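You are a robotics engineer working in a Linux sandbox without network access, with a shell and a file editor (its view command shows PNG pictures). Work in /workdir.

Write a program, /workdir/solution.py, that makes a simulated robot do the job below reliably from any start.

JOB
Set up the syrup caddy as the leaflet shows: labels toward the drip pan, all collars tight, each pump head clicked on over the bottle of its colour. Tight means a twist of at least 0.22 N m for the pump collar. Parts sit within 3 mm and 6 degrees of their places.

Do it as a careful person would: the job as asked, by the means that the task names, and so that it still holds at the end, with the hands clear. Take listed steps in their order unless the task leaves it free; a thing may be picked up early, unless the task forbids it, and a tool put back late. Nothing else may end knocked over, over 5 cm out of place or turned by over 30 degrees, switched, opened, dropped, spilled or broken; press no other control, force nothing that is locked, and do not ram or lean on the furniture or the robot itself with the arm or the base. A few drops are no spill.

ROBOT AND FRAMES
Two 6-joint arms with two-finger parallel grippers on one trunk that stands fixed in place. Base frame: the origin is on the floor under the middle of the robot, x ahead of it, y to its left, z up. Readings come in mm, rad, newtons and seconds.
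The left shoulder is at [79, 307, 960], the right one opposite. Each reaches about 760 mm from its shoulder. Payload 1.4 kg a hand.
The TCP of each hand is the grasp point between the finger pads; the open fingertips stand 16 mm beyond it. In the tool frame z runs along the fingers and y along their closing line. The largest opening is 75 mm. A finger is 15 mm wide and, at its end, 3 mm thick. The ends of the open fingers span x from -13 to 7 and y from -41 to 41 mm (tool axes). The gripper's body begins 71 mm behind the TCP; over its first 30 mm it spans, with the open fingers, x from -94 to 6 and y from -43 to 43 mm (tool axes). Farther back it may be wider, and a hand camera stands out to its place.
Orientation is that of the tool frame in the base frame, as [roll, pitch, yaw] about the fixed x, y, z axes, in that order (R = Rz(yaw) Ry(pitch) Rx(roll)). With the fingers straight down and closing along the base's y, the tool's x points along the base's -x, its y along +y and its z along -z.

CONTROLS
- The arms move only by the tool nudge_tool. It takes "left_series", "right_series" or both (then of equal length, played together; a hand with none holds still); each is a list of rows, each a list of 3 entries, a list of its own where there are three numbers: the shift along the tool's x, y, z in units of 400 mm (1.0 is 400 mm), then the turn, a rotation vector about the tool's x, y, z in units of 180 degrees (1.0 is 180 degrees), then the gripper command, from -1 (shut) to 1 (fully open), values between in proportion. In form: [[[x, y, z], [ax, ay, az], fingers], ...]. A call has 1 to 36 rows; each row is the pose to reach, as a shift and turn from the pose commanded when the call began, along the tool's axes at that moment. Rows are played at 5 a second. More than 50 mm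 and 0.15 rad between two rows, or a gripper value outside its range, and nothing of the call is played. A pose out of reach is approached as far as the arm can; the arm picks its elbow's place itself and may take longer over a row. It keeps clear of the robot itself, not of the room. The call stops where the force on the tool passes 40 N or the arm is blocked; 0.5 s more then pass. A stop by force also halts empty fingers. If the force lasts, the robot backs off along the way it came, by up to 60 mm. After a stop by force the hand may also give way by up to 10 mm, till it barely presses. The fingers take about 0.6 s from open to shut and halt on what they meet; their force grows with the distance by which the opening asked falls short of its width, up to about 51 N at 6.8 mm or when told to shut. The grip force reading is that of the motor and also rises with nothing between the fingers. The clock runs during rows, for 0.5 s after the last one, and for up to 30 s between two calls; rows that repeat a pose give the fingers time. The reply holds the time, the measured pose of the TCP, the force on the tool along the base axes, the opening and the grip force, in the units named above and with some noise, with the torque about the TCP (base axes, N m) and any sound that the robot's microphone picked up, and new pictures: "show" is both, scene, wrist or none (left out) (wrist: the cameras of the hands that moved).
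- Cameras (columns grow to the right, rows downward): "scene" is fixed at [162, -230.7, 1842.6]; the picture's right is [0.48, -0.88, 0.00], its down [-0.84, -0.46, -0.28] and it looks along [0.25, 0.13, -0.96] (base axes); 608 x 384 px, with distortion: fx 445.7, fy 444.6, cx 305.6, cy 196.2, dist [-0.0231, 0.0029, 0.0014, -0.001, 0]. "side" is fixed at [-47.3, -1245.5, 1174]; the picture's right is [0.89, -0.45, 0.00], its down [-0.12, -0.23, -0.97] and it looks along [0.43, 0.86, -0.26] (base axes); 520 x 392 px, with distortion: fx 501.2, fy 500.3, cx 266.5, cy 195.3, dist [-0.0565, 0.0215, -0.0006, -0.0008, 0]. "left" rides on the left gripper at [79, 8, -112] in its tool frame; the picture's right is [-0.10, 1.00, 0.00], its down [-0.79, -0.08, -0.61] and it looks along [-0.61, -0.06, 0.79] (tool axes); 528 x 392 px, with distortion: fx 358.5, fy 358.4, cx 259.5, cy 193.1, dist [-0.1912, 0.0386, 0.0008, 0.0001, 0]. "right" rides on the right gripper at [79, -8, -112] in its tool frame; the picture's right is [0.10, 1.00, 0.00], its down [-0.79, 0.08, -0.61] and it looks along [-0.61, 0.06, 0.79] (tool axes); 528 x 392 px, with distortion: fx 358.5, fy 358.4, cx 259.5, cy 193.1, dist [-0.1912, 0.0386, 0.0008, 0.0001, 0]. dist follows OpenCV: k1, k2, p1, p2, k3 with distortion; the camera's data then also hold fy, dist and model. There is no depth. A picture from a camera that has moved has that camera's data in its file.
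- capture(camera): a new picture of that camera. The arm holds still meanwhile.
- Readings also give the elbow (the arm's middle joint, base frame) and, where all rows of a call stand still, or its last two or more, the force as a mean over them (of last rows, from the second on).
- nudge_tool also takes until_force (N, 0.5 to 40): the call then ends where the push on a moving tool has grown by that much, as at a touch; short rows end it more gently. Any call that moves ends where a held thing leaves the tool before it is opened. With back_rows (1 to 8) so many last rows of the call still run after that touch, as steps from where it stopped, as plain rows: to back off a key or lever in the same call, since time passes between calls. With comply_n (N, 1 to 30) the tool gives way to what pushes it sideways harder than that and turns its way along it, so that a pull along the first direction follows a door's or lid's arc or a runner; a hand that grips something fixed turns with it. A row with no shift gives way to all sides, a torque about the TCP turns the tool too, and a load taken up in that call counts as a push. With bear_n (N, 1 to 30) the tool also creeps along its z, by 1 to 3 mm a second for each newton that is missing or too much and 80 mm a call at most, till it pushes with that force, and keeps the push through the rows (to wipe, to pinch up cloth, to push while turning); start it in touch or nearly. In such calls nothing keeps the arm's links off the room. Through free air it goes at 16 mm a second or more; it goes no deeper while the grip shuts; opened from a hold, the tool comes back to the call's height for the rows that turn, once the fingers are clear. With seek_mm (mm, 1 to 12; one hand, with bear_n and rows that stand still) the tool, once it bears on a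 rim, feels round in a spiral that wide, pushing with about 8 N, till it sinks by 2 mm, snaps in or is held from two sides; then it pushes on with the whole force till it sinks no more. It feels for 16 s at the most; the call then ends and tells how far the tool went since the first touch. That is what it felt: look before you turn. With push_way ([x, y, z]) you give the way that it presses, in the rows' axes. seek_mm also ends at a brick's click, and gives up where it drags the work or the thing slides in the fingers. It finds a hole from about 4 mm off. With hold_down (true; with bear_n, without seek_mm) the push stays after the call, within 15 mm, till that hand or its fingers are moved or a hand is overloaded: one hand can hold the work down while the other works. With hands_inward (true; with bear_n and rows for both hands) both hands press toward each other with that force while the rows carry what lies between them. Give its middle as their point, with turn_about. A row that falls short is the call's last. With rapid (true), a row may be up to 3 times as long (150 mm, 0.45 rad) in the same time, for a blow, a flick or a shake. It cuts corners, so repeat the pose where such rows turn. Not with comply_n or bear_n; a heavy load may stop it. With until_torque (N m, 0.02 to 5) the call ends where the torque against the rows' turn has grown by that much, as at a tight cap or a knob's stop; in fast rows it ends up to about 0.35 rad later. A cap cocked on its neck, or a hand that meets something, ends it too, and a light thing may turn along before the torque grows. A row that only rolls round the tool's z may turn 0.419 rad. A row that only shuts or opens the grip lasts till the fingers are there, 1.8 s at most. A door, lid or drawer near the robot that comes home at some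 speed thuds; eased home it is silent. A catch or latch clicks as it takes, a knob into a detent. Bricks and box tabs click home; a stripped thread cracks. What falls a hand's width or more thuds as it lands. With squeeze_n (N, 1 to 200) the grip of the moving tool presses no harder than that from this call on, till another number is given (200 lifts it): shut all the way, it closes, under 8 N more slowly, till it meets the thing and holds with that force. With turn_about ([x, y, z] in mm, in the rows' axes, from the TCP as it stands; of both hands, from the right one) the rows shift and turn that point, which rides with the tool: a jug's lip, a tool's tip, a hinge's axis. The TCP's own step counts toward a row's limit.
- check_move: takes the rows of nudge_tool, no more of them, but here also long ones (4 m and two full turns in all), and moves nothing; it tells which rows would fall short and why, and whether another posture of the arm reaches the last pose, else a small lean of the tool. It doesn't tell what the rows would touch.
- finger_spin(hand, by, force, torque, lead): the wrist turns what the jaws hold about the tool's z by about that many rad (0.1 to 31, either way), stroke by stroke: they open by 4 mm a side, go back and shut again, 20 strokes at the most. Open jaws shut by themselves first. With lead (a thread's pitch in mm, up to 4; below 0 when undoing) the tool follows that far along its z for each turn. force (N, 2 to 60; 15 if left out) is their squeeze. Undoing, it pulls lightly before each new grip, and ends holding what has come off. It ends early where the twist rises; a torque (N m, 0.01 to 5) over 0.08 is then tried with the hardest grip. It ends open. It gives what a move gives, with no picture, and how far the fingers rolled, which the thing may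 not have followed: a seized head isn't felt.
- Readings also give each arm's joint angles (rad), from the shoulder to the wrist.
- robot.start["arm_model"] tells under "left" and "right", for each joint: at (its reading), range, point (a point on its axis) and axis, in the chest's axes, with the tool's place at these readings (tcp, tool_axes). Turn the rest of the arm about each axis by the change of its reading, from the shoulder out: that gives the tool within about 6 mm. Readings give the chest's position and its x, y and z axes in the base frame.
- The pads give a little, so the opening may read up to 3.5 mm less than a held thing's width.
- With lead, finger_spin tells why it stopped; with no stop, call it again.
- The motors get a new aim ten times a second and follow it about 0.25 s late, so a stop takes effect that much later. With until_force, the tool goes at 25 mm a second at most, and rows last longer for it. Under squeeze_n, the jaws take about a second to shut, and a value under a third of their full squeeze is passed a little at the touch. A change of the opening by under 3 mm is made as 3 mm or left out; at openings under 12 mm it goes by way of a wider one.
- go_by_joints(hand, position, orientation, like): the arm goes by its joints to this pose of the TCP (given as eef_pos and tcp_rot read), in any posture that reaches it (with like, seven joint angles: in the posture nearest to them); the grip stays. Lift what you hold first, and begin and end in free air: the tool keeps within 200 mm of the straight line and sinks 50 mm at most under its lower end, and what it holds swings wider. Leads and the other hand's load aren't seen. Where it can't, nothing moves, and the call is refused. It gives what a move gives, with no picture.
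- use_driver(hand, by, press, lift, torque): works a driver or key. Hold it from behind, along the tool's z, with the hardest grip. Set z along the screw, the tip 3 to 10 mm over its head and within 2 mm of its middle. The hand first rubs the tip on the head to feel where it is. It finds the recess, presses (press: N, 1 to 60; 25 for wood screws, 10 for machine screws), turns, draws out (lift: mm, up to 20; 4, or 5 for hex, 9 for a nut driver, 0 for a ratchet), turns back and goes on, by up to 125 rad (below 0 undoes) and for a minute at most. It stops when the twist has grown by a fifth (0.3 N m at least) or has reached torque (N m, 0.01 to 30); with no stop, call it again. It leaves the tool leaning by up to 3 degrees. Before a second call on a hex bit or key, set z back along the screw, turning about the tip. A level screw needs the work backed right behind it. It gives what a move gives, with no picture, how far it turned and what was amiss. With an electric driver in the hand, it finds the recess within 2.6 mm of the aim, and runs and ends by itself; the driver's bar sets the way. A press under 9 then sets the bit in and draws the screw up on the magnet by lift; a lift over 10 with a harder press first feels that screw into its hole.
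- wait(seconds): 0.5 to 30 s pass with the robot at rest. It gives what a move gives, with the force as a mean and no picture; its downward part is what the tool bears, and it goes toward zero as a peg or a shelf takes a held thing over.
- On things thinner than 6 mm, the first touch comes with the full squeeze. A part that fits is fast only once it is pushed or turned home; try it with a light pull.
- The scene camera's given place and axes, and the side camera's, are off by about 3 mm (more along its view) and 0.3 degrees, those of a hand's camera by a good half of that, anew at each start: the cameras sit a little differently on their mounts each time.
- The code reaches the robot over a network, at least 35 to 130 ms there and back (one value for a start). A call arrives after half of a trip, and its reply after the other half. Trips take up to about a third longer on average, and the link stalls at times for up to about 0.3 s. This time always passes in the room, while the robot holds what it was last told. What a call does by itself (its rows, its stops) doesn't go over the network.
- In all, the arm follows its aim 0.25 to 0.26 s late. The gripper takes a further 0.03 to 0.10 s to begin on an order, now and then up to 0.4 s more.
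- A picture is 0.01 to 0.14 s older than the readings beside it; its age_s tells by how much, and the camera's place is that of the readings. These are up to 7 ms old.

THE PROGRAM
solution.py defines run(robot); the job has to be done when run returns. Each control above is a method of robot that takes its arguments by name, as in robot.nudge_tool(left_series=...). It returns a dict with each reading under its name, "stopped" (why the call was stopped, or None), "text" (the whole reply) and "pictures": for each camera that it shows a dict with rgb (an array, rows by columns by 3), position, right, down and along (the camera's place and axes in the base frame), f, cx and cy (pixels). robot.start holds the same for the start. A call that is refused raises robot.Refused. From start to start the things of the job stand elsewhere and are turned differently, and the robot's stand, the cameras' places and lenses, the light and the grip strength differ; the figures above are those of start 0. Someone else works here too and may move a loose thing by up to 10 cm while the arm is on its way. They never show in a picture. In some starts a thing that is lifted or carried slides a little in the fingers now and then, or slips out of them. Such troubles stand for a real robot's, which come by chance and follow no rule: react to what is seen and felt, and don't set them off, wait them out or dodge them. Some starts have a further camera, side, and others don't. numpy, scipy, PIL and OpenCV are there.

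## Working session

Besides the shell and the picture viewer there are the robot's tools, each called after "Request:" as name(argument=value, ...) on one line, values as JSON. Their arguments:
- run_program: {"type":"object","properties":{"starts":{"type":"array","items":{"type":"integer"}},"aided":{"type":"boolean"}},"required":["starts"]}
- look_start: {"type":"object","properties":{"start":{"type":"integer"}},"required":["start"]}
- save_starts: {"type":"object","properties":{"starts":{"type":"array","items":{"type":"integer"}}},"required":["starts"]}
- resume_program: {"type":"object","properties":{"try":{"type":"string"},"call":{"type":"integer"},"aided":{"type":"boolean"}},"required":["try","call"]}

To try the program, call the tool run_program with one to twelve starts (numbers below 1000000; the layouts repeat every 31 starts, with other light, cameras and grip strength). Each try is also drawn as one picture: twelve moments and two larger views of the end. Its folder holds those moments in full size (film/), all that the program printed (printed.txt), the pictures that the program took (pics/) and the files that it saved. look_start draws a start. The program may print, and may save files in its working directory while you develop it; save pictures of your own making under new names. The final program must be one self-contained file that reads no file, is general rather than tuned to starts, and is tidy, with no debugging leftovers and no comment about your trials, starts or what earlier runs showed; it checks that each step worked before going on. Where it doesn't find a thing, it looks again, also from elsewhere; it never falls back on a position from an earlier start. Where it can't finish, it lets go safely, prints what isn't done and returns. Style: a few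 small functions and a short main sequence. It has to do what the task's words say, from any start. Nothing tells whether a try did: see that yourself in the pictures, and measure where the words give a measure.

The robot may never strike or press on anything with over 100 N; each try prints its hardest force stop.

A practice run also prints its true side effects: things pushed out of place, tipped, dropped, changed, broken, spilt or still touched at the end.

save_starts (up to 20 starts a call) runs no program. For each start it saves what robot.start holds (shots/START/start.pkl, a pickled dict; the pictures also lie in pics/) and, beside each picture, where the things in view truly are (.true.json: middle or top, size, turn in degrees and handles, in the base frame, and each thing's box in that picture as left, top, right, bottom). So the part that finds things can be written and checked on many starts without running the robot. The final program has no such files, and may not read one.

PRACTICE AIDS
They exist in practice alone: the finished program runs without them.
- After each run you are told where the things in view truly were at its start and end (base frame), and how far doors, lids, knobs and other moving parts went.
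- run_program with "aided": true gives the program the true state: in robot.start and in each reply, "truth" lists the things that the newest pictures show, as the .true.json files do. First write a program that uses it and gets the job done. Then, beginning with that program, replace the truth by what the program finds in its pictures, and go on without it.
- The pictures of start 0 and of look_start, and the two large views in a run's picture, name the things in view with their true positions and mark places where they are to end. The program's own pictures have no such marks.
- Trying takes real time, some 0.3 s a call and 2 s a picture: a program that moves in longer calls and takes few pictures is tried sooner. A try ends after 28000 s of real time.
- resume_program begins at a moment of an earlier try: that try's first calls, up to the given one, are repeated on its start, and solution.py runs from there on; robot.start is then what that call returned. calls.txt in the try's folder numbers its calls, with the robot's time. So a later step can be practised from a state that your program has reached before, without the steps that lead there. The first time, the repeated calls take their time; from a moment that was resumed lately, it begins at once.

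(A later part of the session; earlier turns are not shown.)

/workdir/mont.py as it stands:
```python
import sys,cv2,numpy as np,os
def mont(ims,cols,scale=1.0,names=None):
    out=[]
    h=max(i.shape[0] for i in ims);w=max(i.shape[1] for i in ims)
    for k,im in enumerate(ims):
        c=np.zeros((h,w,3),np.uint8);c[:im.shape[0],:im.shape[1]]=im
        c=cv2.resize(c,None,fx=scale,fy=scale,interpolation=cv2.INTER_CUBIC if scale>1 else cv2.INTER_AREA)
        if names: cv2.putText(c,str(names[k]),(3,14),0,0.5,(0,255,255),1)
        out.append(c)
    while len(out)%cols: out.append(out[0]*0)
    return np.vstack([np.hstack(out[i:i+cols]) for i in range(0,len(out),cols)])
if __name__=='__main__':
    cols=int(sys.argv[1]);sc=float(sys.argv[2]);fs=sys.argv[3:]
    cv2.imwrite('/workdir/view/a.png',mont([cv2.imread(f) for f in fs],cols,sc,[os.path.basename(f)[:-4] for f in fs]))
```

Request:
run_program(starts=[43,49,51,53,55,44])

```text
start 43: the program ran to its end; ended at 331 s after 173 calls; force stops 0; side effects: none; picture: runs/050_start43/film.png
truly, at the start (base frame, mm): syrup caddy middle [546.0, -84.0, 761.0], turned -85.0 degrees; yellow syrup bottle middle [560.0, 290.0, 803.0], turned 76.0 degrees; syrup pump middle [468.0, -314.0, 819.0], turned -85.0 degrees; red syrup bottle middle [391.0, 278.0, 803.0], turned -165.0 degrees; syrup pump middle [528.0, -309.0, 819.0], turned -85.0 degrees; blue syrup bottle middle [523.0, 101.0, 803.0], turned -125.0 degrees; syrup pump middle [587.0, -304.0, 819.0], turned -85.0 degrees; steel drip pan middle [349.0, -183.0, 749.0], turned 109.0 degrees; pump collar middle [454.0, 180.0, 748.0], turned -120.0 degrees; yellow pump head middle [329.0, 159.0, 752.0], turned -174.0 degrees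; pump collar middle [310.0, 79.0, 748.0], turned 17.0 degrees; red pump head middle [403.0, -30.0, 752.0], turned -112.0 degrees; pump collar middle [412.0, 51.0, 748.0], turned 169.0 degrees; blue pump head middle [469.0, 338.0, 752.0], turned -56.0 degrees; pump rack middle [528.0, -309.0, 796.0], turned 5.0 degrees
truly, at the end (base frame, mm): syrup caddy middle [546.0, -84.0, 761.0], turned -86.0 degrees; yellow syrup bottle middle [560.0, 290.0, 803.0], turned 76.0 degrees; syrup pump middle [468.0, -314.0, 819.0], turned -85.0 degrees; red syrup bottle middle [391.0, 278.0, 803.0], turned -165.0 degrees; syrup pump middle [528.0, -309.0, 819.0], turned -85.0 degrees; blue syrup bottle middle [523.0, 101.0, 803.0], turned -125.0 degrees; syrup pump middle [587.0, -304.0, 819.0], turned -85.0 degrees; steel drip pan middle [510.0, -86.0, 761.0], turned 94.0 degrees; pump collar middle [454.0, 180.0, 748.0], turned -120.0 degrees; yellow pump head middle [329.0, 159.0, 752.0], turned -174.0 degrees; pump collar middle [310.0, 79.0, 748.0], turned 17.0 degrees; red pump head middle [374.0, -29.0, 752.0], turned -119.0 degrees; pump collar middle [412.0, 51.0, 748.0], turned 169.0 degrees; blue pump head middle [469.0, 338.0, 752.0], turned -56.0 degrees; white welcome box right lid wing middle [394.0, 512.0, 741.0], turned to 0.0 degrees (shut 90.0, open 0.0); white welcome box right back ear middle [385.0, 626.0, 741.0], turned to 0.0 degrees (shut 90.0, open 0.0)
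truly, parts that move: white welcome box right lid wing turns from 90 (shut) to 0 (open) degrees: 0 at the start, 0 to 0 on the way, 0 at the end; white welcome box right back ear turns from 90 (shut) to 0 (open) degrees: 0 at the start, 0 to 0 on the way, 0 at the end; white welcome box lid flap turns from 90 (shut) to 0 (open) degrees: 0 at the start, 0 to 0 on the way, 0 at the end
drop 1
Trouble in the step 'round 1': the fingers missed the pan
drop 2
drop 3
Trouble in the step 'round 3': the caddy has moved
Trouble in the step 'round 3': the pan does not show where it was
round 3 seated

start 49: the program ran to its end; ended at 233 s after 125 calls; force stops 0; side effects: none; picture: runs/050_start49/film.png
truly, at the start (base frame, mm): syrup caddy middle [555.0, -109.0, 761.0], turned -91.0 degrees; yellow syrup bottle middle [527.0, 102.0, 803.0], turned -83.0 degrees; syrup pump middle [373.0, -313.0, 819.0], turned -78.0 degrees; red syrup bottle middle [367.0, 369.0, 803.0], turned 80.0 degrees; syrup pump middle [432.0, -301.0, 819.0], turned -78.0 degrees; blue syrup bottle middle [532.0, 197.0, 803.0], turned 33.0 degrees; syrup pump middle [491.0, -289.0, 819.0], turned -78.0 degrees; steel drip pan middle [379.0, -131.0, 749.0], turned -138.0 degrees; pump collar middle [491.0, 344.0, 748.0], turned 178.0 degrees; yellow pump head middle [351.0, 35.0, 752.0], turned -27.0 degrees; pump collar middle [520.0, 288.0, 748.0], turned -12.0 degrees; red pump head middle [383.0, 161.0, 752.0], turned -118.0 degrees; pump collar middle [460.0, 150.0, 748.0], turned 8.0 degrees; blue pump head middle [350.0, 251.0, 752.0], turned 63.0 degrees; pump rack middle [432.0, -301.0, 796.0], turned 12.0 degrees; white welcome box lid flap middle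 [495.0, 409.0, 741.0], turned to 0.0 degrees (shut 90.0, open 0.0)
truly, at the end (base frame, mm): syrup caddy middle [555.0, -109.0, 761.0], turned -91.0 degrees; yellow syrup bottle middle [527.0, 102.0, 803.0], turned -83.0 degrees; syrup pump middle [373.0, -313.0, 819.0], turned -78.0 degrees; red syrup bottle middle [367.0, 369.0, 803.0], turned 80.0 degrees; syrup pump middle [432.0, -301.0, 819.0], turned -78.0 degrees; blue syrup bottle middle [532.0, 197.0, 803.0], turned 33.0 degrees; syrup pump middle [491.0, -289.0, 819.0], turned -78.0 degrees; steel drip pan middle [518.0, -109.0, 761.0], turned -91.0 degrees; pump collar middle [491.0, 344.0, 748.0], turned 178.0 degrees; yellow pump head middle [351.0, 35.0, 752.0], turned -27.0 degrees; pump collar middle [520.0, 288.0, 748.0], turned -12.0 degrees; red pump head middle [383.0, 161.0, 752.0], turned -118.0 degrees; pump collar middle [460.0, 150.0, 748.0], turned 8.0 degrees; blue pump head middle [350.0, 251.0, 752.0], turned 63.0 degrees; white welcome box right lid wing middle [394.0, 512.0, 741.0], turned to 0.0 degrees (shut 90.0, open 0.0); white welcome box right back ear middle [385.0, 626.0, 741.0], turned to 0.0 degrees (shut 90.0, open 0.0)
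truly, parts that move: white welcome box lid flap turns from 90 (shut) to 0 (open) degrees: 0 at the start, 0 to 0 on the way, 0 at the end; white welcome box right lid wing turns from 90 (shut) to 0 (open) degrees: 0 at the start, 0 to 0 on the way, 0 at the end; white welcome box right back ear turns from 90 (shut) to 0 (open) degrees: 0 at the start, 0 to 0 on the way, 0 at the end
drop 1
drop 2
drop 3
round 3 seated

start 51: the program ran to its end; ended at 196 s after 106 calls; force stops 0; side effects: none; picture: runs/050_start51/film.png
truly, at the start (base frame, mm): syrup caddy middle [623.0, -13.0, 761.0], turned -92.0 degrees; yellow syrup bottle middle [478.0, 100.0, 803.0], turned 117.0 degrees; syrup pump middle [446.0, -252.0, 819.0], turned -97.0 degrees; red syrup bottle middle [545.0, 271.0, 803.0], turned 75.0 degrees; syrup pump middle [506.0, -260.0, 819.0], turned -97.0 degrees; blue syrup bottle middle [626.0, 217.0, 803.0], turned 16.0 degrees; syrup pump middle [565.0, -267.0, 819.0], turned -97.0 degrees; steel drip pan middle [424.0, -63.0, 749.0], turned -95.0 degrees; pump collar middle [374.0, 374.0, 748.0], turned -65.0 degrees; yellow pump head middle [656.0, 347.0, 752.0], turned 148.0 degrees; pump collar middle [365.0, 118.0, 748.0], turned -166.0 degrees; red pump head middle [477.0, 187.0, 752.0], turned 55.0 degrees; pump collar middle [399.0, 228.0, 748.0], turned 68.0 degrees; blue pump head middle [503.0, 353.0, 752.0], turned -111.0 degrees; white welcome box right lid wing middle [445.0, 562.0, 741.0], turned to 0.0 degrees (shut 90.0, open 0.0); pump rack middle [506.0, -260.0, 796.0], turned -7.0 degrees
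truly, at the end (base frame, mm): syrup caddy middle [563.0, -65.0, 761.0], turned -91.0 degrees; yellow syrup bottle middle [478.0, 100.0, 803.0], turned 117.0 degrees; syrup pump middle [446.0, -252.0, 819.0], turned -97.0 degrees; red syrup bottle middle [545.0, 271.0, 803.0], turned 75.0 degrees; syrup pump middle [506.0, -260.0, 819.0], turned -97.0 degrees; blue syrup bottle middle [626.0, 217.0, 803.0], turned 16.0 degrees; syrup pump middle [565.0, -267.0, 819.0], turned -97.0 degrees; steel drip pan middle [531.0, -65.0, 765.0], turned -91.0 degrees; pump collar middle [374.0, 374.0, 748.0], turned -65.0 degrees; yellow pump head middle [656.0, 347.0, 752.0], turned 148.0 degrees; pump collar middle [365.0, 118.0, 748.0], turned -166.0 degrees; red pump head middle [477.0, 187.0, 752.0], turned 55.0 degrees; pump collar middle [399.0, 228.0, 748.0], turned 68.0 degrees; blue pump head middle [503.0, 353.0, 752.0], turned -111.0 degrees; white welcome box right lid wing middle [445.0, 562.0, 741.0], turned to 0.0 degrees (shut 90.0, open 0.0); white welcome box right back ear middle [435.0, 676.0, 741.0], turned to 0.0 degrees (shut 90.0, open 0.0)
truly, parts that move: white welcome box right lid wing turns from 90 (shut) to 0 (open) degrees: 0 at the start, 0 to 0 on the way, 0 at the end; white welcome box right back ear turns from 90 (shut) to 0 (open) degrees: 0 at the start, 0 to 0 on the way, 0 at the end; white welcome box lid flap turns from 90 (shut) to 0 (open) degrees: 0 at the start, 0 to 0 on the way, 0 at the end
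drop 1
Trouble in the step 'round 1': the hand meets something on its way to the pan
Trouble in the step 'round 1': the hand meets something on its way to the pan
Trouble in the step 'round 1': the hand meets something on its way to the pan
Trouble in the step 'round 1': the hand meets something on its way to the pan
Trouble in the step 'round 1': the hand meets something on its way to the pan
round 1 FAILED

start 53: the program ran to its end; ended at 165 s after 84 calls; force stops 0; side effects: none; picture: runs/050_start53/film.png
truly, at the start (base frame, mm): syrup caddy middle [561.0, -66.0, 761.0], turned -92.0 degrees; yellow syrup bottle middle [417.0, 189.0, 803.0], turned -9.0 degrees; syrup pump middle [412.0, -277.0, 819.0], turned -86.0 degrees; red syrup bottle middle [551.0, 347.0, 803.0], turned -169.0 degrees; syrup pump middle [472.0, -272.0, 819.0], turned -86.0 degrees; blue syrup bottle middle [546.0, 161.0, 803.0], turned -118.0 degrees; syrup pump middle [532.0, -268.0, 819.0], turned -86.0 degrees; steel drip pan middle [447.0, 8.0, 749.0], turned -86.0 degrees; pump collar middle [423.0, 435.0, 748.0], turned 75.0 degrees; yellow pump head middle [371.0, -78.0, 752.0], turned -124.0 degrees; pump collar middle [463.0, 366.0, 748.0], turned 26.0 degrees; red pump head middle [515.0, 266.0, 752.0], turned -113.0 degrees; pump collar middle [362.0, 127.0, 748.0], turned 81.0 degrees; blue pump head middle [385.0, 266.0, 752.0], turned 175.0 degrees; pump rack middle [472.0, -272.0, 796.0], turned 4.0 degrees; white welcome box right lid wing middle [445.0, 562.0, 741.0], turned to 0.0 degrees (shut 90.0, open 0.0)
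truly, at the end (base frame, mm): syrup caddy middle [561.0, -66.0, 761.0], turned -92.0 degrees; yellow syrup bottle middle [417.0, 189.0, 803.0], turned -9.0 degrees; syrup pump middle [412.0, -277.0, 819.0], turned -86.0 degrees; red syrup bottle middle [551.0, 347.0, 803.0], turned -169.0 degrees; syrup pump middle [472.0, -272.0, 819.0], turned -86.0 degrees; blue syrup bottle middle [546.0, 161.0, 803.0], turned -118.0 degrees; syrup pump middle [532.0, -268.0, 819.0], turned -86.0 degrees; steel drip pan middle [523.0, -64.0, 761.0], turned -92.0 degrees; pump collar middle [423.0, 435.0, 748.0], turned 75.0 degrees; yellow pump head middle [371.0, -78.0, 752.0], turned -124.0 degrees; pump collar middle [463.0, 366.0, 748.0], turned 26.0 degrees; red pump head middle [515.0, 266.0, 752.0], turned -113.0 degrees; pump collar middle [362.0, 127.0, 748.0], turned 81.0 degrees; blue pump head middle [385.0, 266.0, 752.0], turned 175.0 degrees; white welcome box right lid wing middle [445.0, 562.0, 741.0], turned to 0.0 degrees (shut 90.0, open 0.0); white welcome box right back ear middle [435.0, 676.0, 741.0], turned to 0.0 degrees (shut 90.0, open 0.0)
truly, parts that move: white welcome box right lid wing turns from 90 (shut) to 0 (open) degrees: 0 at the start, 0 to 0 on the way, 0 at the end; white welcome box right back ear turns from 90 (shut) to 0 (open) degrees: 0 at the start, 0 to 0 on the way, 0 at the end; white welcome box lid flap turns from 90 (shut) to 0 (open) degrees: 0 at the start, 0 to 0 on the way, 0 at the end
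drop 1
Trouble in the step 'round 1': stopped in row 6 (right hand): the held thing left the tool; the commanded pose is now the measured one
round 1 seated

start 55: the program ran to its end; ended at 144 s after 77 calls; force stops 0; side effects: none; picture: runs/050_start55/film.png
truly, at the start (base frame, mm): syrup caddy middle [482.0, -229.0, 761.0], turned -94.0 degrees; yellow syrup bottle middle [373.0, 154.0, 803.0], turned 101.0 degrees; syrup pump middle [374.0, -438.0, 819.0], turned -93.0 degrees; red syrup bottle middle [481.0, 169.0, 803.0], turned 63.0 degrees; syrup pump middle [434.0, -441.0, 819.0], turned -93.0 degrees; blue syrup bottle middle [484.0, 33.0, 803.0], turned -15.0 degrees; syrup pump middle [494.0, -444.0, 819.0], turned -93.0 degrees; steel drip pan middle [269.0, -278.0, 749.0], turned -90.0 degrees; pump collar middle [516.0, -60.0, 748.0], turned -132.0 degrees; yellow pump head middle [353.0, 42.0, 752.0], turned 98.0 degrees; pump collar middle [361.0, -38.0, 748.0], turned 2.0 degrees; red pump head middle [357.0, -130.0, 752.0], turned 112.0 degrees; pump collar middle [441.0, -40.0, 748.0], turned 53.0 degrees; blue pump head middle [292.0, 102.0, 752.0], turned 95.0 degrees; white welcome box right lid wing middle [344.0, 362.0, 741.0], turned to 0.0 degrees (shut 90.0, open 0.0); white welcome box right back ear middle [335.0, 476.0, 741.0], turned to 0.0 degrees (shut 90.0, open 0.0)
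truly, at the end (base frame, mm): syrup caddy middle [482.0, -229.0, 761.0], turned -94.0 degrees; yellow syrup bottle middle [373.0, 154.0, 803.0], turned 101.0 degrees; syrup pump middle [374.0, -438.0, 819.0], turned -93.0 degrees; red syrup bottle middle [481.0, 169.0, 803.0], turned 63.0 degrees; syrup pump middle [434.0, -441.0, 819.0], turned -93.0 degrees; blue syrup bottle middle [484.0, 33.0, 803.0], turned -15.0 degrees; syrup pump middle [494.0, -444.0, 819.0], turned -93.0 degrees; steel drip pan middle [445.0, -227.0, 761.0], turned -94.0 degrees; pump collar middle [516.0, -60.0, 748.0], turned -132.0 degrees; yellow pump head middle [353.0, 42.0, 752.0], turned 98.0 degrees; pump collar middle [361.0, -38.0, 748.0], turned 2.0 degrees; red pump head middle [357.0, -130.0, 752.0], turned 112.0 degrees; pump collar middle [441.0, -40.0, 748.0], turned 53.0 degrees; blue pump head middle [292.0, 102.0, 752.0], turned 95.0 degrees; white welcome box right back ear middle [335.0, 476.0, 741.0], turned to 0.0 degrees (shut 90.0, open 0.0); white welcome box right side middle [335.0, 592.0, 741.0], turned to 0.0 degrees (shut 90.0, open 0.0)
truly, parts that move: white welcome box right lid wing turns from 90 (shut) to 0 (open) degrees: 0 at the start, 0 to 0 on the way, 0 at the end; white welcome box right back ear turns from 90 (shut) to 0 (open) degrees: 0 at the start, 0 to 0 on the way, 0 at the end; white welcome box right side turns from 90 (shut) to 0 (open) degrees: 0 at the start, 0 to 0 on the way, 0 at the end; white welcome box lid flap turns from 90 (shut) to 0 (open) degrees: 0 at the start, 0 to 0 on the way, 0 at the end
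drop 1
drop 2
drop 3
round 3 seated

start 44: the program ran to its end; ended at 258 s after 155 calls; force stops 0; side effects: none; picture: runs/050_start44/film.png
truly, at the start (base frame, mm): syrup caddy middle [539.0, -152.0, 761.0], turned 74.0 degrees; yellow syrup bottle middle [350.0, 144.0, 803.0], turned -148.0 degrees; syrup pump middle [464.0, -359.0, 819.0], turned -92.0 degrees; red syrup bottle middle [569.0, 255.0, 803.0], turned -85.0 degrees; syrup pump middle [524.0, -361.0, 819.0], turned -92.0 degrees; blue syrup bottle middle [542.0, 41.0, 803.0], turned 135.0 degrees; syrup pump middle [584.0, -364.0, 819.0], turned -92.0 degrees; steel drip pan middle [345.0, -266.0, 749.0], turned -97.0 degrees; pump collar middle [331.0, 234.0, 748.0], turned 53.0 degrees; yellow pump head middle [321.0, -74.0, 752.0], turned 129.0 degrees; pump collar middle [364.0, 346.0, 748.0], turned -148.0 degrees; red pump head middle [604.0, 159.0, 752.0], turned -121.0 degrees; pump collar middle [478.0, 177.0, 748.0], turned 92.0 degrees; blue pump head middle [488.0, 258.0, 752.0], turned -40.0 degrees; white welcome box right lid wing middle [394.0, 462.0, 741.0], turned to 0.0 degrees (shut 90.0, open 0.0); white welcome box right back ear middle [385.0, 576.0, 741.0], turned to 0.0 degrees (shut 90.0, open 0.0)
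truly, at the end (base frame, mm): syrup caddy middle [519.0, -148.0, 761.0], turned 75.0 degrees; yellow syrup bottle middle [350.0, 144.0, 803.0], turned -148.0 degrees; syrup pump middle [464.0, -359.0, 819.0], turned -92.0 degrees; red syrup bottle middle [569.0, 255.0, 803.0], turned -85.0 degrees; syrup pump middle [524.0, -361.0, 819.0], turned -92.0 degrees; blue syrup bottle middle [542.0, 41.0, 803.0], turned 135.0 degrees; syrup pump middle [584.0, -364.0, 819.0], turned -92.0 degrees; steel drip pan middle [555.0, -159.0, 761.0], turned -105.0 degrees; pump collar middle [331.0, 234.0, 748.0], turned 53.0 degrees; yellow pump head middle [321.0, -74.0, 752.0], turned 129.0 degrees; pump collar middle [364.0, 346.0, 748.0], turned -148.0 degrees; red pump head middle [604.0, 159.0, 752.0], turned -121.0 degrees; pump collar middle [478.0, 177.0, 748.0], turned 92.0 degrees; blue pump head middle [488.0, 258.0, 752.0], turned -40.0 degrees; white welcome box right lid wing middle [394.0, 462.0, 741.0], turned to 0.0 degrees (shut 90.0, open 0.0); white welcome box right back ear middle [385.0, 576.0, 741.0], turned to 0.0 degrees (shut 90.0, open 0.0)
truly, parts that move: white welcome box right lid wing turns from 90 (shut) to 0 (open) degrees: 0 at the start, 0 to 0 on the way, 0 at the end; white welcome box right back ear turns from 90 (shut) to 0 (open) degrees: 0 at the start, 0 to 0 on the way, 0 at the end; white welcome box lid flap turns from 90 (shut) to 0 (open) degrees: 0 at the start, 0 to 0 on the way, 0 at the end
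drop 1
drop 2
Trouble in the step 'round 2': there is no way to reach the pan or its place
drop 3
Trouble in the step 'round 3': the pose is out of reach
round 3 seated
```

```bash
cd /workdir; for s in 43 49 51 53 55 44; do echo == $s; grep -E "FALL|viewed|XX|SHOVE|shoved|pick |LEAVE|reached" runs/050_start$s/say.txt | cut -c1-170 | uniq | head -44; done
```

```text
== 43
[12 29s] pick pan right tilt 15 cost 3.10 to [505. -88. 752.]
[18 39s]   reached miss [1.  0.2 0. ]
[21 47s] FALL at 16 of 24 [ 444.1 -114.7  796. ] rel caddy [ 22.6 -99.9  56.1]
[33 70s]   viewed [  14.2 -105.5   -0.6    0.3    0.1   -7.7] 0.80 None
[33 70s] pick pan right tilt 20 cost 2.93 to [504. -88. 752.]
[41 85s]   reached miss [-6.5 -1.8 -5.3]
[42 89s] XX the fingers missed the pan
[48 97s]   viewed [ 10.6 -87.5   1.1   0.5  -0.3  -1.9] 0.73 None
[48 97s] SHOVE [ 10.6 -87.5   1.1   0.5  -0.3  -1.9] to [   9.8 -112.5    0.1    0.     0.    -1.9]
[54 107s]   reached miss [-0.7  0.9 -0.2]
[62 119s]   viewed [   9.1 -115.3   -0.9    0.5    0.1   -1.9] 0.76 None
[62 119s]   shoved to [   9.1 -115.3   -0.9    0.5    0.1   -1.9] None
[62 119s] pick pan right tilt 20 cost 2.94 to [503. -88. 752.]
[69 132s]   reached miss [-0.9 -1.2  0.2]
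[72 138s] FALL at 1 of 10 [ 431.9 -114.1  766.4] rel caddy [  20.3 -111.    26.5]
[84 161s]   viewed [   9.8 -112.6   -1.     0.4    0.3   -0.6] 0.76 None
[84 161s] pick pan right tilt 20 cost 2.95 to [503. -89. 752.]
[92 176s]   reached miss [ 0.1 -1.1  0.4]
[95 181s] FALL at 1 of 10 [ 434.5 -116.6  765.7] rel caddy [  22.9 -108.7   25.9]
[107 204s]   viewed [  11.9 -113.9   -1.1   -0.7    0.3    0. ] 0.74 None
[107 204s] pick pan right tilt 20 cost 2.98 to [503. -89. 752.]
[113 217s]   reached miss [-0.2 -0.  -0.4]
[118 224s] XX the caddy has moved
[134 255s]   viewed [ 118.9 -152.9   -0.2   -0.4   -0.1  -33.7] 0.71 None
[134 255s] pick pan right tilt 15 cost 2.85 to [503. -90. 752.]
[137 262s] XX the pan does not show where it was
[143 276s]   viewed [  67.3 -171.9   -2.3   -1.8    1.2  -32.7] 0.80 None
[143 276s] pick pan right tilt 16 cost 3.00 to [503. -90. 752.]
[150 288s]   reached miss [-0.  -0.6 -0.4]
[171 324s]   viewed [ -1.1 -36.5  11.9   0.5   0.1  -0.3] 0.80 caddy
== 49
[12 29s] pick pan right tilt 20 cost 2.85 to [ 517. -105.  752.]
[18 38s]   reached miss [-0.3 -0.2  0.4]
[21 44s] FALL at 9 of 21 [ 416.7 -122.3  796. ] rel caddy [  17.8 -138.6   56. ]
[33 68s]   viewed [  17.5 -134.4   -1.7    0.     0.3  -28. ] 0.78 None
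[33 68s] pick pan right tilt 20 cost 2.89 to [ 517. -105.  752.]
[39 79s]   reached miss [ 0.3 -1.  -0.6]
[42 86s] FALL at 11 of 17 [ 473.4 -112.5  788.5] rel caddy [  8.  -82.1  48.5]
[58 112s]   viewed [  1.2 -99.7  -0.7   0.3   0.1  -2.2] 0.75 None
[58 112s] pick pan right tilt 15 cost 3.62 to [ 518. -105.  752.]
[64 124s]   reached miss [0.  0.9 0.4]
[67 130s] FALL at 5 of 12 [ 461.8 -105.7  798.9] rel caddy [  1.1 -93.9  58.9]
[79 154s]   viewed [  1.6 -93.3  -0.7   0.2   0.1  -1.8] 0.76 None
[79 154s] SHOVE [  1.6 -93.3  -0.7   0.2   0.1  -1.8] to [   0.8 -118.3   -0.1    0.     0.    -1.8]
[85 164s]   reached miss [ 0.3  0.7 -0.4]
[93 177s]   viewed [  -1.1 -113.    -0.3    0.3   -0.     0.4] 0.77 None
[93 177s]   shoved to [  -1.1 -113.    -0.3    0.3   -0.     0.4] None
[93 177s] pick pan right tilt 20 cost 2.91 to [ 517. -105.  752.]
[100 190s]   reached miss [-0.5 -0.8 -1.3]
[123 226s]   viewed [  0.1 -37.7  11.2   0.3   0.2  -0.3] 0.73 caddy
== 51
[20 43s]   reached miss [-0.1  0.1  3.7]
[33 61s] pick pan right tilt 20 cost 3.05 to [522. -63. 752.]
[41 73s]   reached miss [ 0.3  0.7 -0.3]
[44 80s] FALL at 15 of 16 [524.7 -63.4 778.2] rel caddy [  1.  -35.7  38.1]
[55 97s]   viewed [  1.4 -31.2  16.5  11.3  -0.   -0. ] 0.86 caddy
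[55 97s] pick pan right tilt 23 cost 3.96 to [522. -63. 752.]
[62 111s] XX the hand meets something on its way to the pan
[65 115s]   viewed [  0.8 -30.3  15.3  11.6   0.3   0.2] 0.85 caddy
[65 115s] pick pan right tilt 23 cost 17.31 to [522. -63. 752.]
[72 130s] XX the hand meets something on its way to the pan
[75 134s]   viewed [  0.9 -30.4  15.5  11.7   0.3   0.2] 0.85 caddy
[75 134s] pick pan right tilt 19 cost 78.29 to [522. -63. 752.]
[83 150s] XX the hand meets something on its way to the pan
[86 154s]   viewed [  1.1 -30.6  15.8  11.6   0.3   0.2] 0.84 caddy
[86 154s] pick pan right tilt 23 cost 367.34 to [522. -63. 752.]
[94 171s] XX the hand meets something on its way to the pan
[97 175s]   viewed [  0.9 -30.5  15.6  11.7   0.3   0.2] 0.86 caddy
[97 175s] pick pan right tilt 23 cost 1861.04 to [522. -63. 752.]
[104 190s] XX the hand meets something on its way to the pan
== 53
[12 28s] pick pan right tilt 25 cost 3.22 to [523. -67. 752.]
[20 40s]   reached miss [-0.2 -1.5 -0.2]
[23 46s] FALL at 2 of 16 [447.1   3.8 775.7] rel caddy [ -68.9 -116.5   35.5]
[34 67s]   viewed [ -67.  -111.8   -5.5   -0.9   -2.3    5.7] 0.76 None
[34 67s] pick pan right tilt 23 cost 3.68 to [523. -67. 752.]
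[42 86s]   reached miss [0.5 0.7 1.6]
[46 92s] XX stopped in row 6 (right hand): the held thing left the tool; the commanded pose is now the measured one
[54 110s]   viewed [ -47.3 -124.7   -1.7    1.4   -0.3    0.9] 0.73 None
[54 110s] pick pan right tilt 25 cost 3.24 to [524. -68. 752.]
[61 127s]   reached miss [-0.5  1.  -0.2]
[82 159s]   viewed [ -0.5 -38.2  11.5   0.2  -0.   -0.4] 0.74 caddy
== 55
[12 30s] pick pan right tilt 10 cost 2.86 to [ 441. -227.  752.]
[18 40s]   reached miss [ 0.6 -0.2 -0.4]
[21 48s] FALL at 19 of 23 [ 419.1 -234.1  791. ] rel caddy [  8.9 -59.5  51. ]
[33 67s]   viewed [  5.5 -51.6  11.    1.4   0.8  -0.1] 0.68 caddy
[33 67s] pick pan right tilt 11 cost 3.25 to [ 441. -227.  752.]
[39 79s]   reached miss [-0.3  0.4  0.1]
[42 84s] FALL at 3 of 4 [ 441.7 -226.8  776.8] rel caddy [ -0.8 -37.6  36.7]
[53 101s]   viewed [  2.3 -43.   18.    0.3  -1.7  -2.2] 0.63 caddy
[53 101s] pick pan right tilt 13 cost 2.68 to [ 441. -228.  752.]
[59 113s]   reached miss [-0.2 -0.3 -1.1]
[62 117s] FALL at 1 of 2 [ 441.3 -227.   775.3] rel caddy [ -0.6 -38.   35.2]
[73 135s]   viewed [  0.7 -37.3  11.5   0.9   0.1  -0. ] 0.65 caddy
[75 138s]   viewed [  0.5 -37.2  11.3   1.    0.1  -0.1] 0.66 caddy
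== 44
[18 37s]   reached miss [-0.1  1.4 -0.8]
[29 50s] pick pan right tilt 20 cost 2.94 to [ 553. -157.  752.]
[35 60s]   reached miss [-0.5 -0.1  0.2]
[38 68s] FALL at 19 of 35 [ 458.8 -183.3  855. ] rel caddy [-50.8  44.3 114.5]
[50 91s]   viewed [-53.9  42.1  41.3  -0.2  -0.   -0.4] 0.74 caddy
[50 91s] pick pan right tilt 20 cost 2.89 to [ 552. -157.  752.]
[56 103s]   reached miss [-0.2 -0.1 -1.1]
[59 109s] FALL at 10 of 17 [ 542.  -159.   813.9] rel caddy [ -4.7 -29.4  73.5]
[71 126s]   viewed [ -2.2 -33.8  12.8   0.5  -1.7   0.4] 0.70 caddy
[71 126s] SHOVE [ -2.2 -33.8  12.8   0.5  -1.7   0.4] to [  0. -38.  12.  -0.   0.   0.]
[79 139s]   reached miss [-2.8 -0.3 -4.8]
[87 149s]   viewed [ -2.9 -34.5  16.   -0.5  -0.7   0.3] 0.72 caddy
[87 149s]   shoved to [ -2.9 -34.5  16.   -0.5  -0.7   0.3] caddy
[87 149s] XX there is no way to reach the pan or its place
[89 154s]   viewed [ -3.9 -33.6  16.8  -0.2  -0.7   0.4] 0.74 caddy
[89 154s] SHOVE [ -3.9 -33.6  16.8  -0.2  -0.7   0.4] to [  0. -38.  12.   0.  -0.   0.]
[97 166s]   reached miss [-1.6  0.3 -2.4]
[105 176s]   viewed [ -1.6 -37.1  17.5   8.8   2.   -0.1] 0.73 caddy
[105 176s]   shoved to [ -1.6 -37.1  17.5   8.8   2.   -0.1] caddy
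[105 176s] pick pan right tilt 29 cost 4.81 to [ 551. -157.  752.]
[111 188s]   reached miss [ 1.4  0.2 -0.3]
[114 192s] FALL at 2 of 4 [ 551.7 -156.8  776.4] rel caddy [ -0.1 -38.1  36.1]
[122 206s] XX the pose is out of reach
[124 209s]   viewed [ -1.6 -35.1  13.2  -0.1   0.2  -0.4] 0.75 caddy
[124 209s] pick pan right tilt 20 cost 4.62 to [ 552. -157.  752.]
[132 223s]   reached miss [-1.8 -0.3 -0.5]
[153 253s]   viewed [ -1.4 -38.1  11.6  -0.4  -0.2  -0.4] 0.76 caddy
```

```bash
cd /workdir && sed -n '/^\[113 /,/^\[126 /p' runs/050_start43/say.txt | cut -c1-200; grep -B6 "caddy has moved" runs/047_start43/say.txt | cut -c1-200; python3 mont.py 2 0.75 runs/050_start43/o/0118.jpg runs/050_start51/o/0055.jpg
```

```text
[113 217s]   reached miss [-0.2 -0.  -0.4]
[115 220s]   picked w 39.40
[118 224s]   find collar None [(1.21, 303, 71), (1.2, 303, 71)] was [304.9  78.1] 0.21
[118 224s]   look pan q=0.69 | caddy 0.40 rel [ 2.8  1.  20.  -8.7 -0.2 -1.1]
[118 224s] XX the caddy has moved
[123 235s]   find caddy None [(1.6, 541, -85), (1.27, 536, -86)] was None None
[125 243s]   look pan q=0.83 | caddy 0.58
[127 246s]    f [-0.  -0.  -1.5]  tip[ 399.8 -226.7  752.6] lag[ 1.4  0.6 -3.6] F[-0.4, -0.9, 0.8] M[-0.01, 0.01, -0.04] w39.4
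[131 250s]   look pan q=0.86 | caddy 0.59
[134 255s]   find head red [(1.74, 381, -37), (1.74, 381, -37)] was [381.2 -46.7] 0.03
[134 255s]   find collar None [(1.75, 406, 49), (1.75, 406, 49)] was [406.6  42.6] 0.32
[134 255s]   look pan q=0.71 | caddy 0.66
[134 255s]   aslant pan q=0.71 est tilt 0.32
[134 255s]   viewed [ 118.9 -152.9   -0.2   -0.4   -0.1  -33.7] 0.71 None
[134 255s] pick pan right tilt 15 cost 2.85 to [503. -90. 752.]
[137 262s]   find collar None [(0.86, 300, 76), (0.86, 300, 76)] was [301.9  72.7] 0.36
[137 262s]   look pan q=0.05 | caddy 0.55
[137 262s] XX the pan does not show where it was
[140 270s]   find pan None [(1.42, 371, -167), (1.41, 371, -168)] was None None
[143 276s]   find collar None [(1.68, 304, 78), (1.68, 304, 78)] was [302.2  72.2] 0.42
[143 276s]   look pan q=0.80 | caddy 0.68
[143 276s]   aslant pan q=0.80 est tilt 2.09
[143 276s]   viewed [  67.3 -171.9   -2.3   -1.8    1.2  -32.7] 0.80 None
[143 276s] pick pan right tilt 16 cost 3.00 to [503. -90. 752.]
[146 283s]   find collar None [(0.96, 301, 77), (0.39, 262, 205)] was [304.7  77.9] 0.40
[146 283s]   look pan q=0.68 | caddy 0.58
[148 285s]   look pan q=0.59 | caddy 0.60
[150 288s]   reached miss [-0.  -0.6 -0.4]
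[152 292s]   picked w 39.40
[155 297s]   find head red [(1.63, 382, -48), (1.61, 382, -48)] was [381.2 -37.6] 0.01
[155 297s]   look pan q=0.60 | caddy 0.48 rel [-3.  -2.6 19.  -8.7 -1.1  1.4]
[158 301s]   lined [-0.2 -3.1 14.4 -8.2  0.2 -0.1]
[159 303s]    f [ 0.  0. -2.] [-0.   0.5  4.3 -7.1  0.1  0.1] tip[502.6 -87.3 768.5] lag[ -1.1  -2.5 -13.6] F[-1.7, 0.2, 4.6] M[-0.07, 0.12, 0.02] w39.4
[160 305s]    f [ 0.2 -2.  -2. ] [-13.6  -7.2   3.5  -8.6   1.7  -0.7] tip[511.  -99.9 767.6] lag[-1.8 -6.3  4.7] F[3.2, 1.7, -0.5] M[-0.01, 0.06, 0.05] w39.4
[161 307s]    f [-0.2  2.  -2. ] [-2.7 -5.5  0.6 -8.   0.7  0.3] tip[508.5 -89.3 764.8] lag[-8.5 21.4 -3.1] F[-1.2, -6.4, -0.3] M[0.1, -0.04, 0.14] w39.4
[161 307s]    h [-2.7 -5.5  0.6 -8.   0.7  0.3]
[162 309s]    f [-2.5 -0.2 -2. ] [-3.8 -2.8  0.8 -8.3  0.6  0.7] tip[505.9 -90.7 765. ] lag[-26.3   4.2   2.2] F[6.3, 0.0, -1.0] M[0.01, -0.04, 0.24] w39.4
[163 313s]    f [-1.5 -0.1 -3. ] [-3.4 -2.1 -5.  -0.8  1.   0.7] tip[506.7 -90.1 759.1] lag[-20.9  -1.8  -9.6] F[-0.9, -2.2, 1.4] M[-0.1, -0.07, 0.2] w39.4
[164 315s]    h [-3.  -5.   1.4 -1.   0.8  0.3]
[164 315s]   fitted [-3.  -5.   1.4 -1.   0.8  0.3] tip[509.6 -89.5 765.4] lag[-4.1  2.6  1.1] F[-1.0, -0.4, -0.6] M[-0.08, -0.04, 0.02] w39.4
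[168 319s]   find collar None [(1.46, 305, 68), (0.34, 253, 160)] was [304.8  77.9] 0.13
[168 319s]   look pan q=0.83 | caddy 0.66
[171 324s]   find bottle yellow [(1.04, 556, 281), (0.97, 566, 303)] was [555.8 288.6] 0.36
[171 324s]   look pan q=0.80 | caddy 0.81
[171 324s]   aslant pan q=0.80 est tilt 0.55
[171 324s]   viewed [ -1.1 -36.5  11.9   0.5   0.1  -0.3] 0.80 caddy
[171 324s] == retire real 326 cpu 49
[173 330s]      caddy q=0.81
[173 330s]      rack q=-
[173 330s]      pan q=0.80
[173 330s]      yellow bottle q=0.46 [ 0.   0.   0.  -0.9]
[173 330s]      red bottle q=- [-3.2  0.   0.   0. ]
[173 330s]      blue bottle q=0.86 [ 0.   0.   0.  -2.5]
[173 330s]      yellow head q=-
[173 330s]      red head q=-
[173 330s]      blue head q=0.77
[173 330s]      collar q=0.87
[173 330s]      collar q=-
[173 330s]      collar q=0.90
[173 330s]      pump q=-
[173 330s]      pump q=-
[173 330s]      pump q=-
[15 34s]   look pan q=0.77 | caddy 0.75
[17 36s]   ends 0
[17 36s]   look pan q=0.83 | caddy None
[18 38s]   reached miss [ 0.9  0.  -0.2]
[20 42s]   picked w 39.40
[23 47s]   look pan q=0.81 | caddy 0.41 rel [ 4.7  5.  17.2 -7.4 -0.1 -0. ]
[23 47s] XX the caddy has moved
```

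View /workdir/view/a.png

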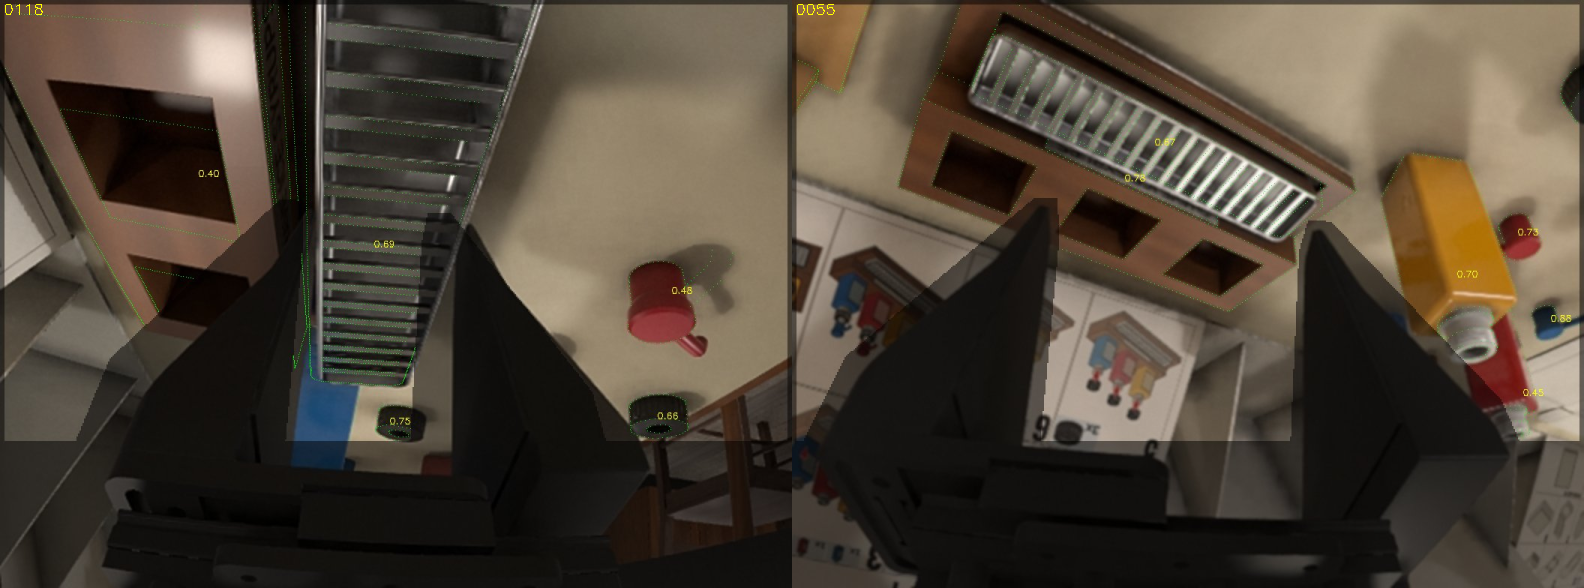

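```bash
cd /workdir && cat t108.py | head -50; cat load.py; sed -n 91,130p src/10_geometry.py
```

```text
exec(open('/workdir/t32.py').read().split("class C")[0])
def show(T): 
    e=Rotation.from_matrix(T[:3,:3]).as_euler('xyz',degrees=True);return np.r_[carry(T,UP*9),e].round(1)
for f in ['047_start62/o/%04d'%n for n in (31,36,45,54)]+['043_start46/o/0088','043_start46/o/0097','044_start46/o/0084','044_start51/o/0096','043_start44/o/0088','043_start49/o/0063']:
    d=pickle.load(open('runs/%s.pkl'%f,'rb'));S=d['post'];B,pic=picture_of(d);pic.camera.guess=S['cam'];B.P[:]=0;ts=[]
    for (k,c,T,*_),pre in zip(S['things'],d['pre']['things']):
        t=Thing(B,k,c);t.put(pre[2] if k=='pan' else T,np.ones(6)*1e-3);ts.append(t)
    pan=[t for t in ts if t.kind=='pan'][0];t0=time.time();a=show(pan.pose())
    fit_aslant(pic,pan,ts);match_ends(pic,pan,ts,4);print(f,a,show(pan.pose()),round(pan.agreement,2),'%.1fs'%(time.time()-t0))
import glob,sys
for f in sorted(glob.glob('/workdir/src/*.py')): exec(compile(open(f).read(),f,'exec'))
exec(open('/workdir/dbg.py').read())
from mont import mont
import common
np.set_printoptions(precision=2,suppress=True,linewidth=190)
# ---------------------------------------------------------------- the arms' kinematics

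SIDES = {"left": 1, "right": -1}
LOW = np.array([-2.583, -1.536, 0.6, -1.536, 0.035, -2.059])
HIGH = np.array([3.019, 2.059, 3.054, 1.536, 3.107, 2.059])
REST = np.array([0, 0, 1, 1, 1, 0]) * np.pi / 2
JOINT_PLACES = np.array([[60, 300, 920], [80, 300, 960], [80, 300, 1224],
                         [325, 300, 1284], [325, 300, 1210], [325, 300, 1175]], float)


def forward(s, q):
    """The tool's pose and the joints' screws (6 x 6, base frame) for the arm on side s."""
    axes = np.array([[0, 0, -s], [0, 1, 0], [0, 1, 0], [0, 1, 0], [s, 0, 0], [0, 0, s]], float)
    T, places, ways = np.eye(4), [], []
    for place, axis, angle in zip(JOINT_PLACES * [1, s, 1], axes, q - REST):
        places.append(carry(T, place))
        ways.append(T[:3, :3] @ axis)
        R = rot(axis * angle)
        T = T @ pose(R, place - R @ place)
    return T @ pointing((281, 300 * s, 1043.7), 0, 0), np.c_[np.cross(places, ways), ways].T


def inverse(s, T):
    """The joint angles for a tool pose; out of reach, the elbow's angle falls below its range."""
    x, z = T[:3, 0], T[:3, 2]
    wrist = T[:3, 3] - 44 * x - 166.3 * z - [60, 300 * s, 960]
    heading = np.arctan2(wrist[1], wrist[0])
    out = np.array([np.cos(heading), np.sin(heading), 0])
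    pitch = np.arctan2(-z @ out, -z[2])
    lean = np.arcsin(np.clip(z[1] * out[0] - z[0] * out[1], -1, 1))
    far, high = np.hypot(*wrist[:2]) - 20 + 74 * np.sin(pitch), wrist[2] + 74 * np.cos(pitch)
    upper, lower = 264, np.hypot(245, 60)
    bend = np.arccos(np.clip((far ** 2 + high ** 2 - upper ** 2 - lower ** 2) / (2 * upper * lower), -1, 1))
    q2 = np.arctan2(far, high) - np.arctan2(lower * np.sin(bend), upper + lower * np.cos(bend))
    q3 = bend + np.arctan2(60, 245)
    ahead = out * np.cos(pitch) - UP * np.sin(pitch)
    roll = np.arctan2(np.linalg.det([ahead, x, z]), -ahead @ x)
    return np.array([-s * heading, q2, q3, pitch + np.pi - q2 - q3, s * lean + np.pi / 2, s * roll])
```

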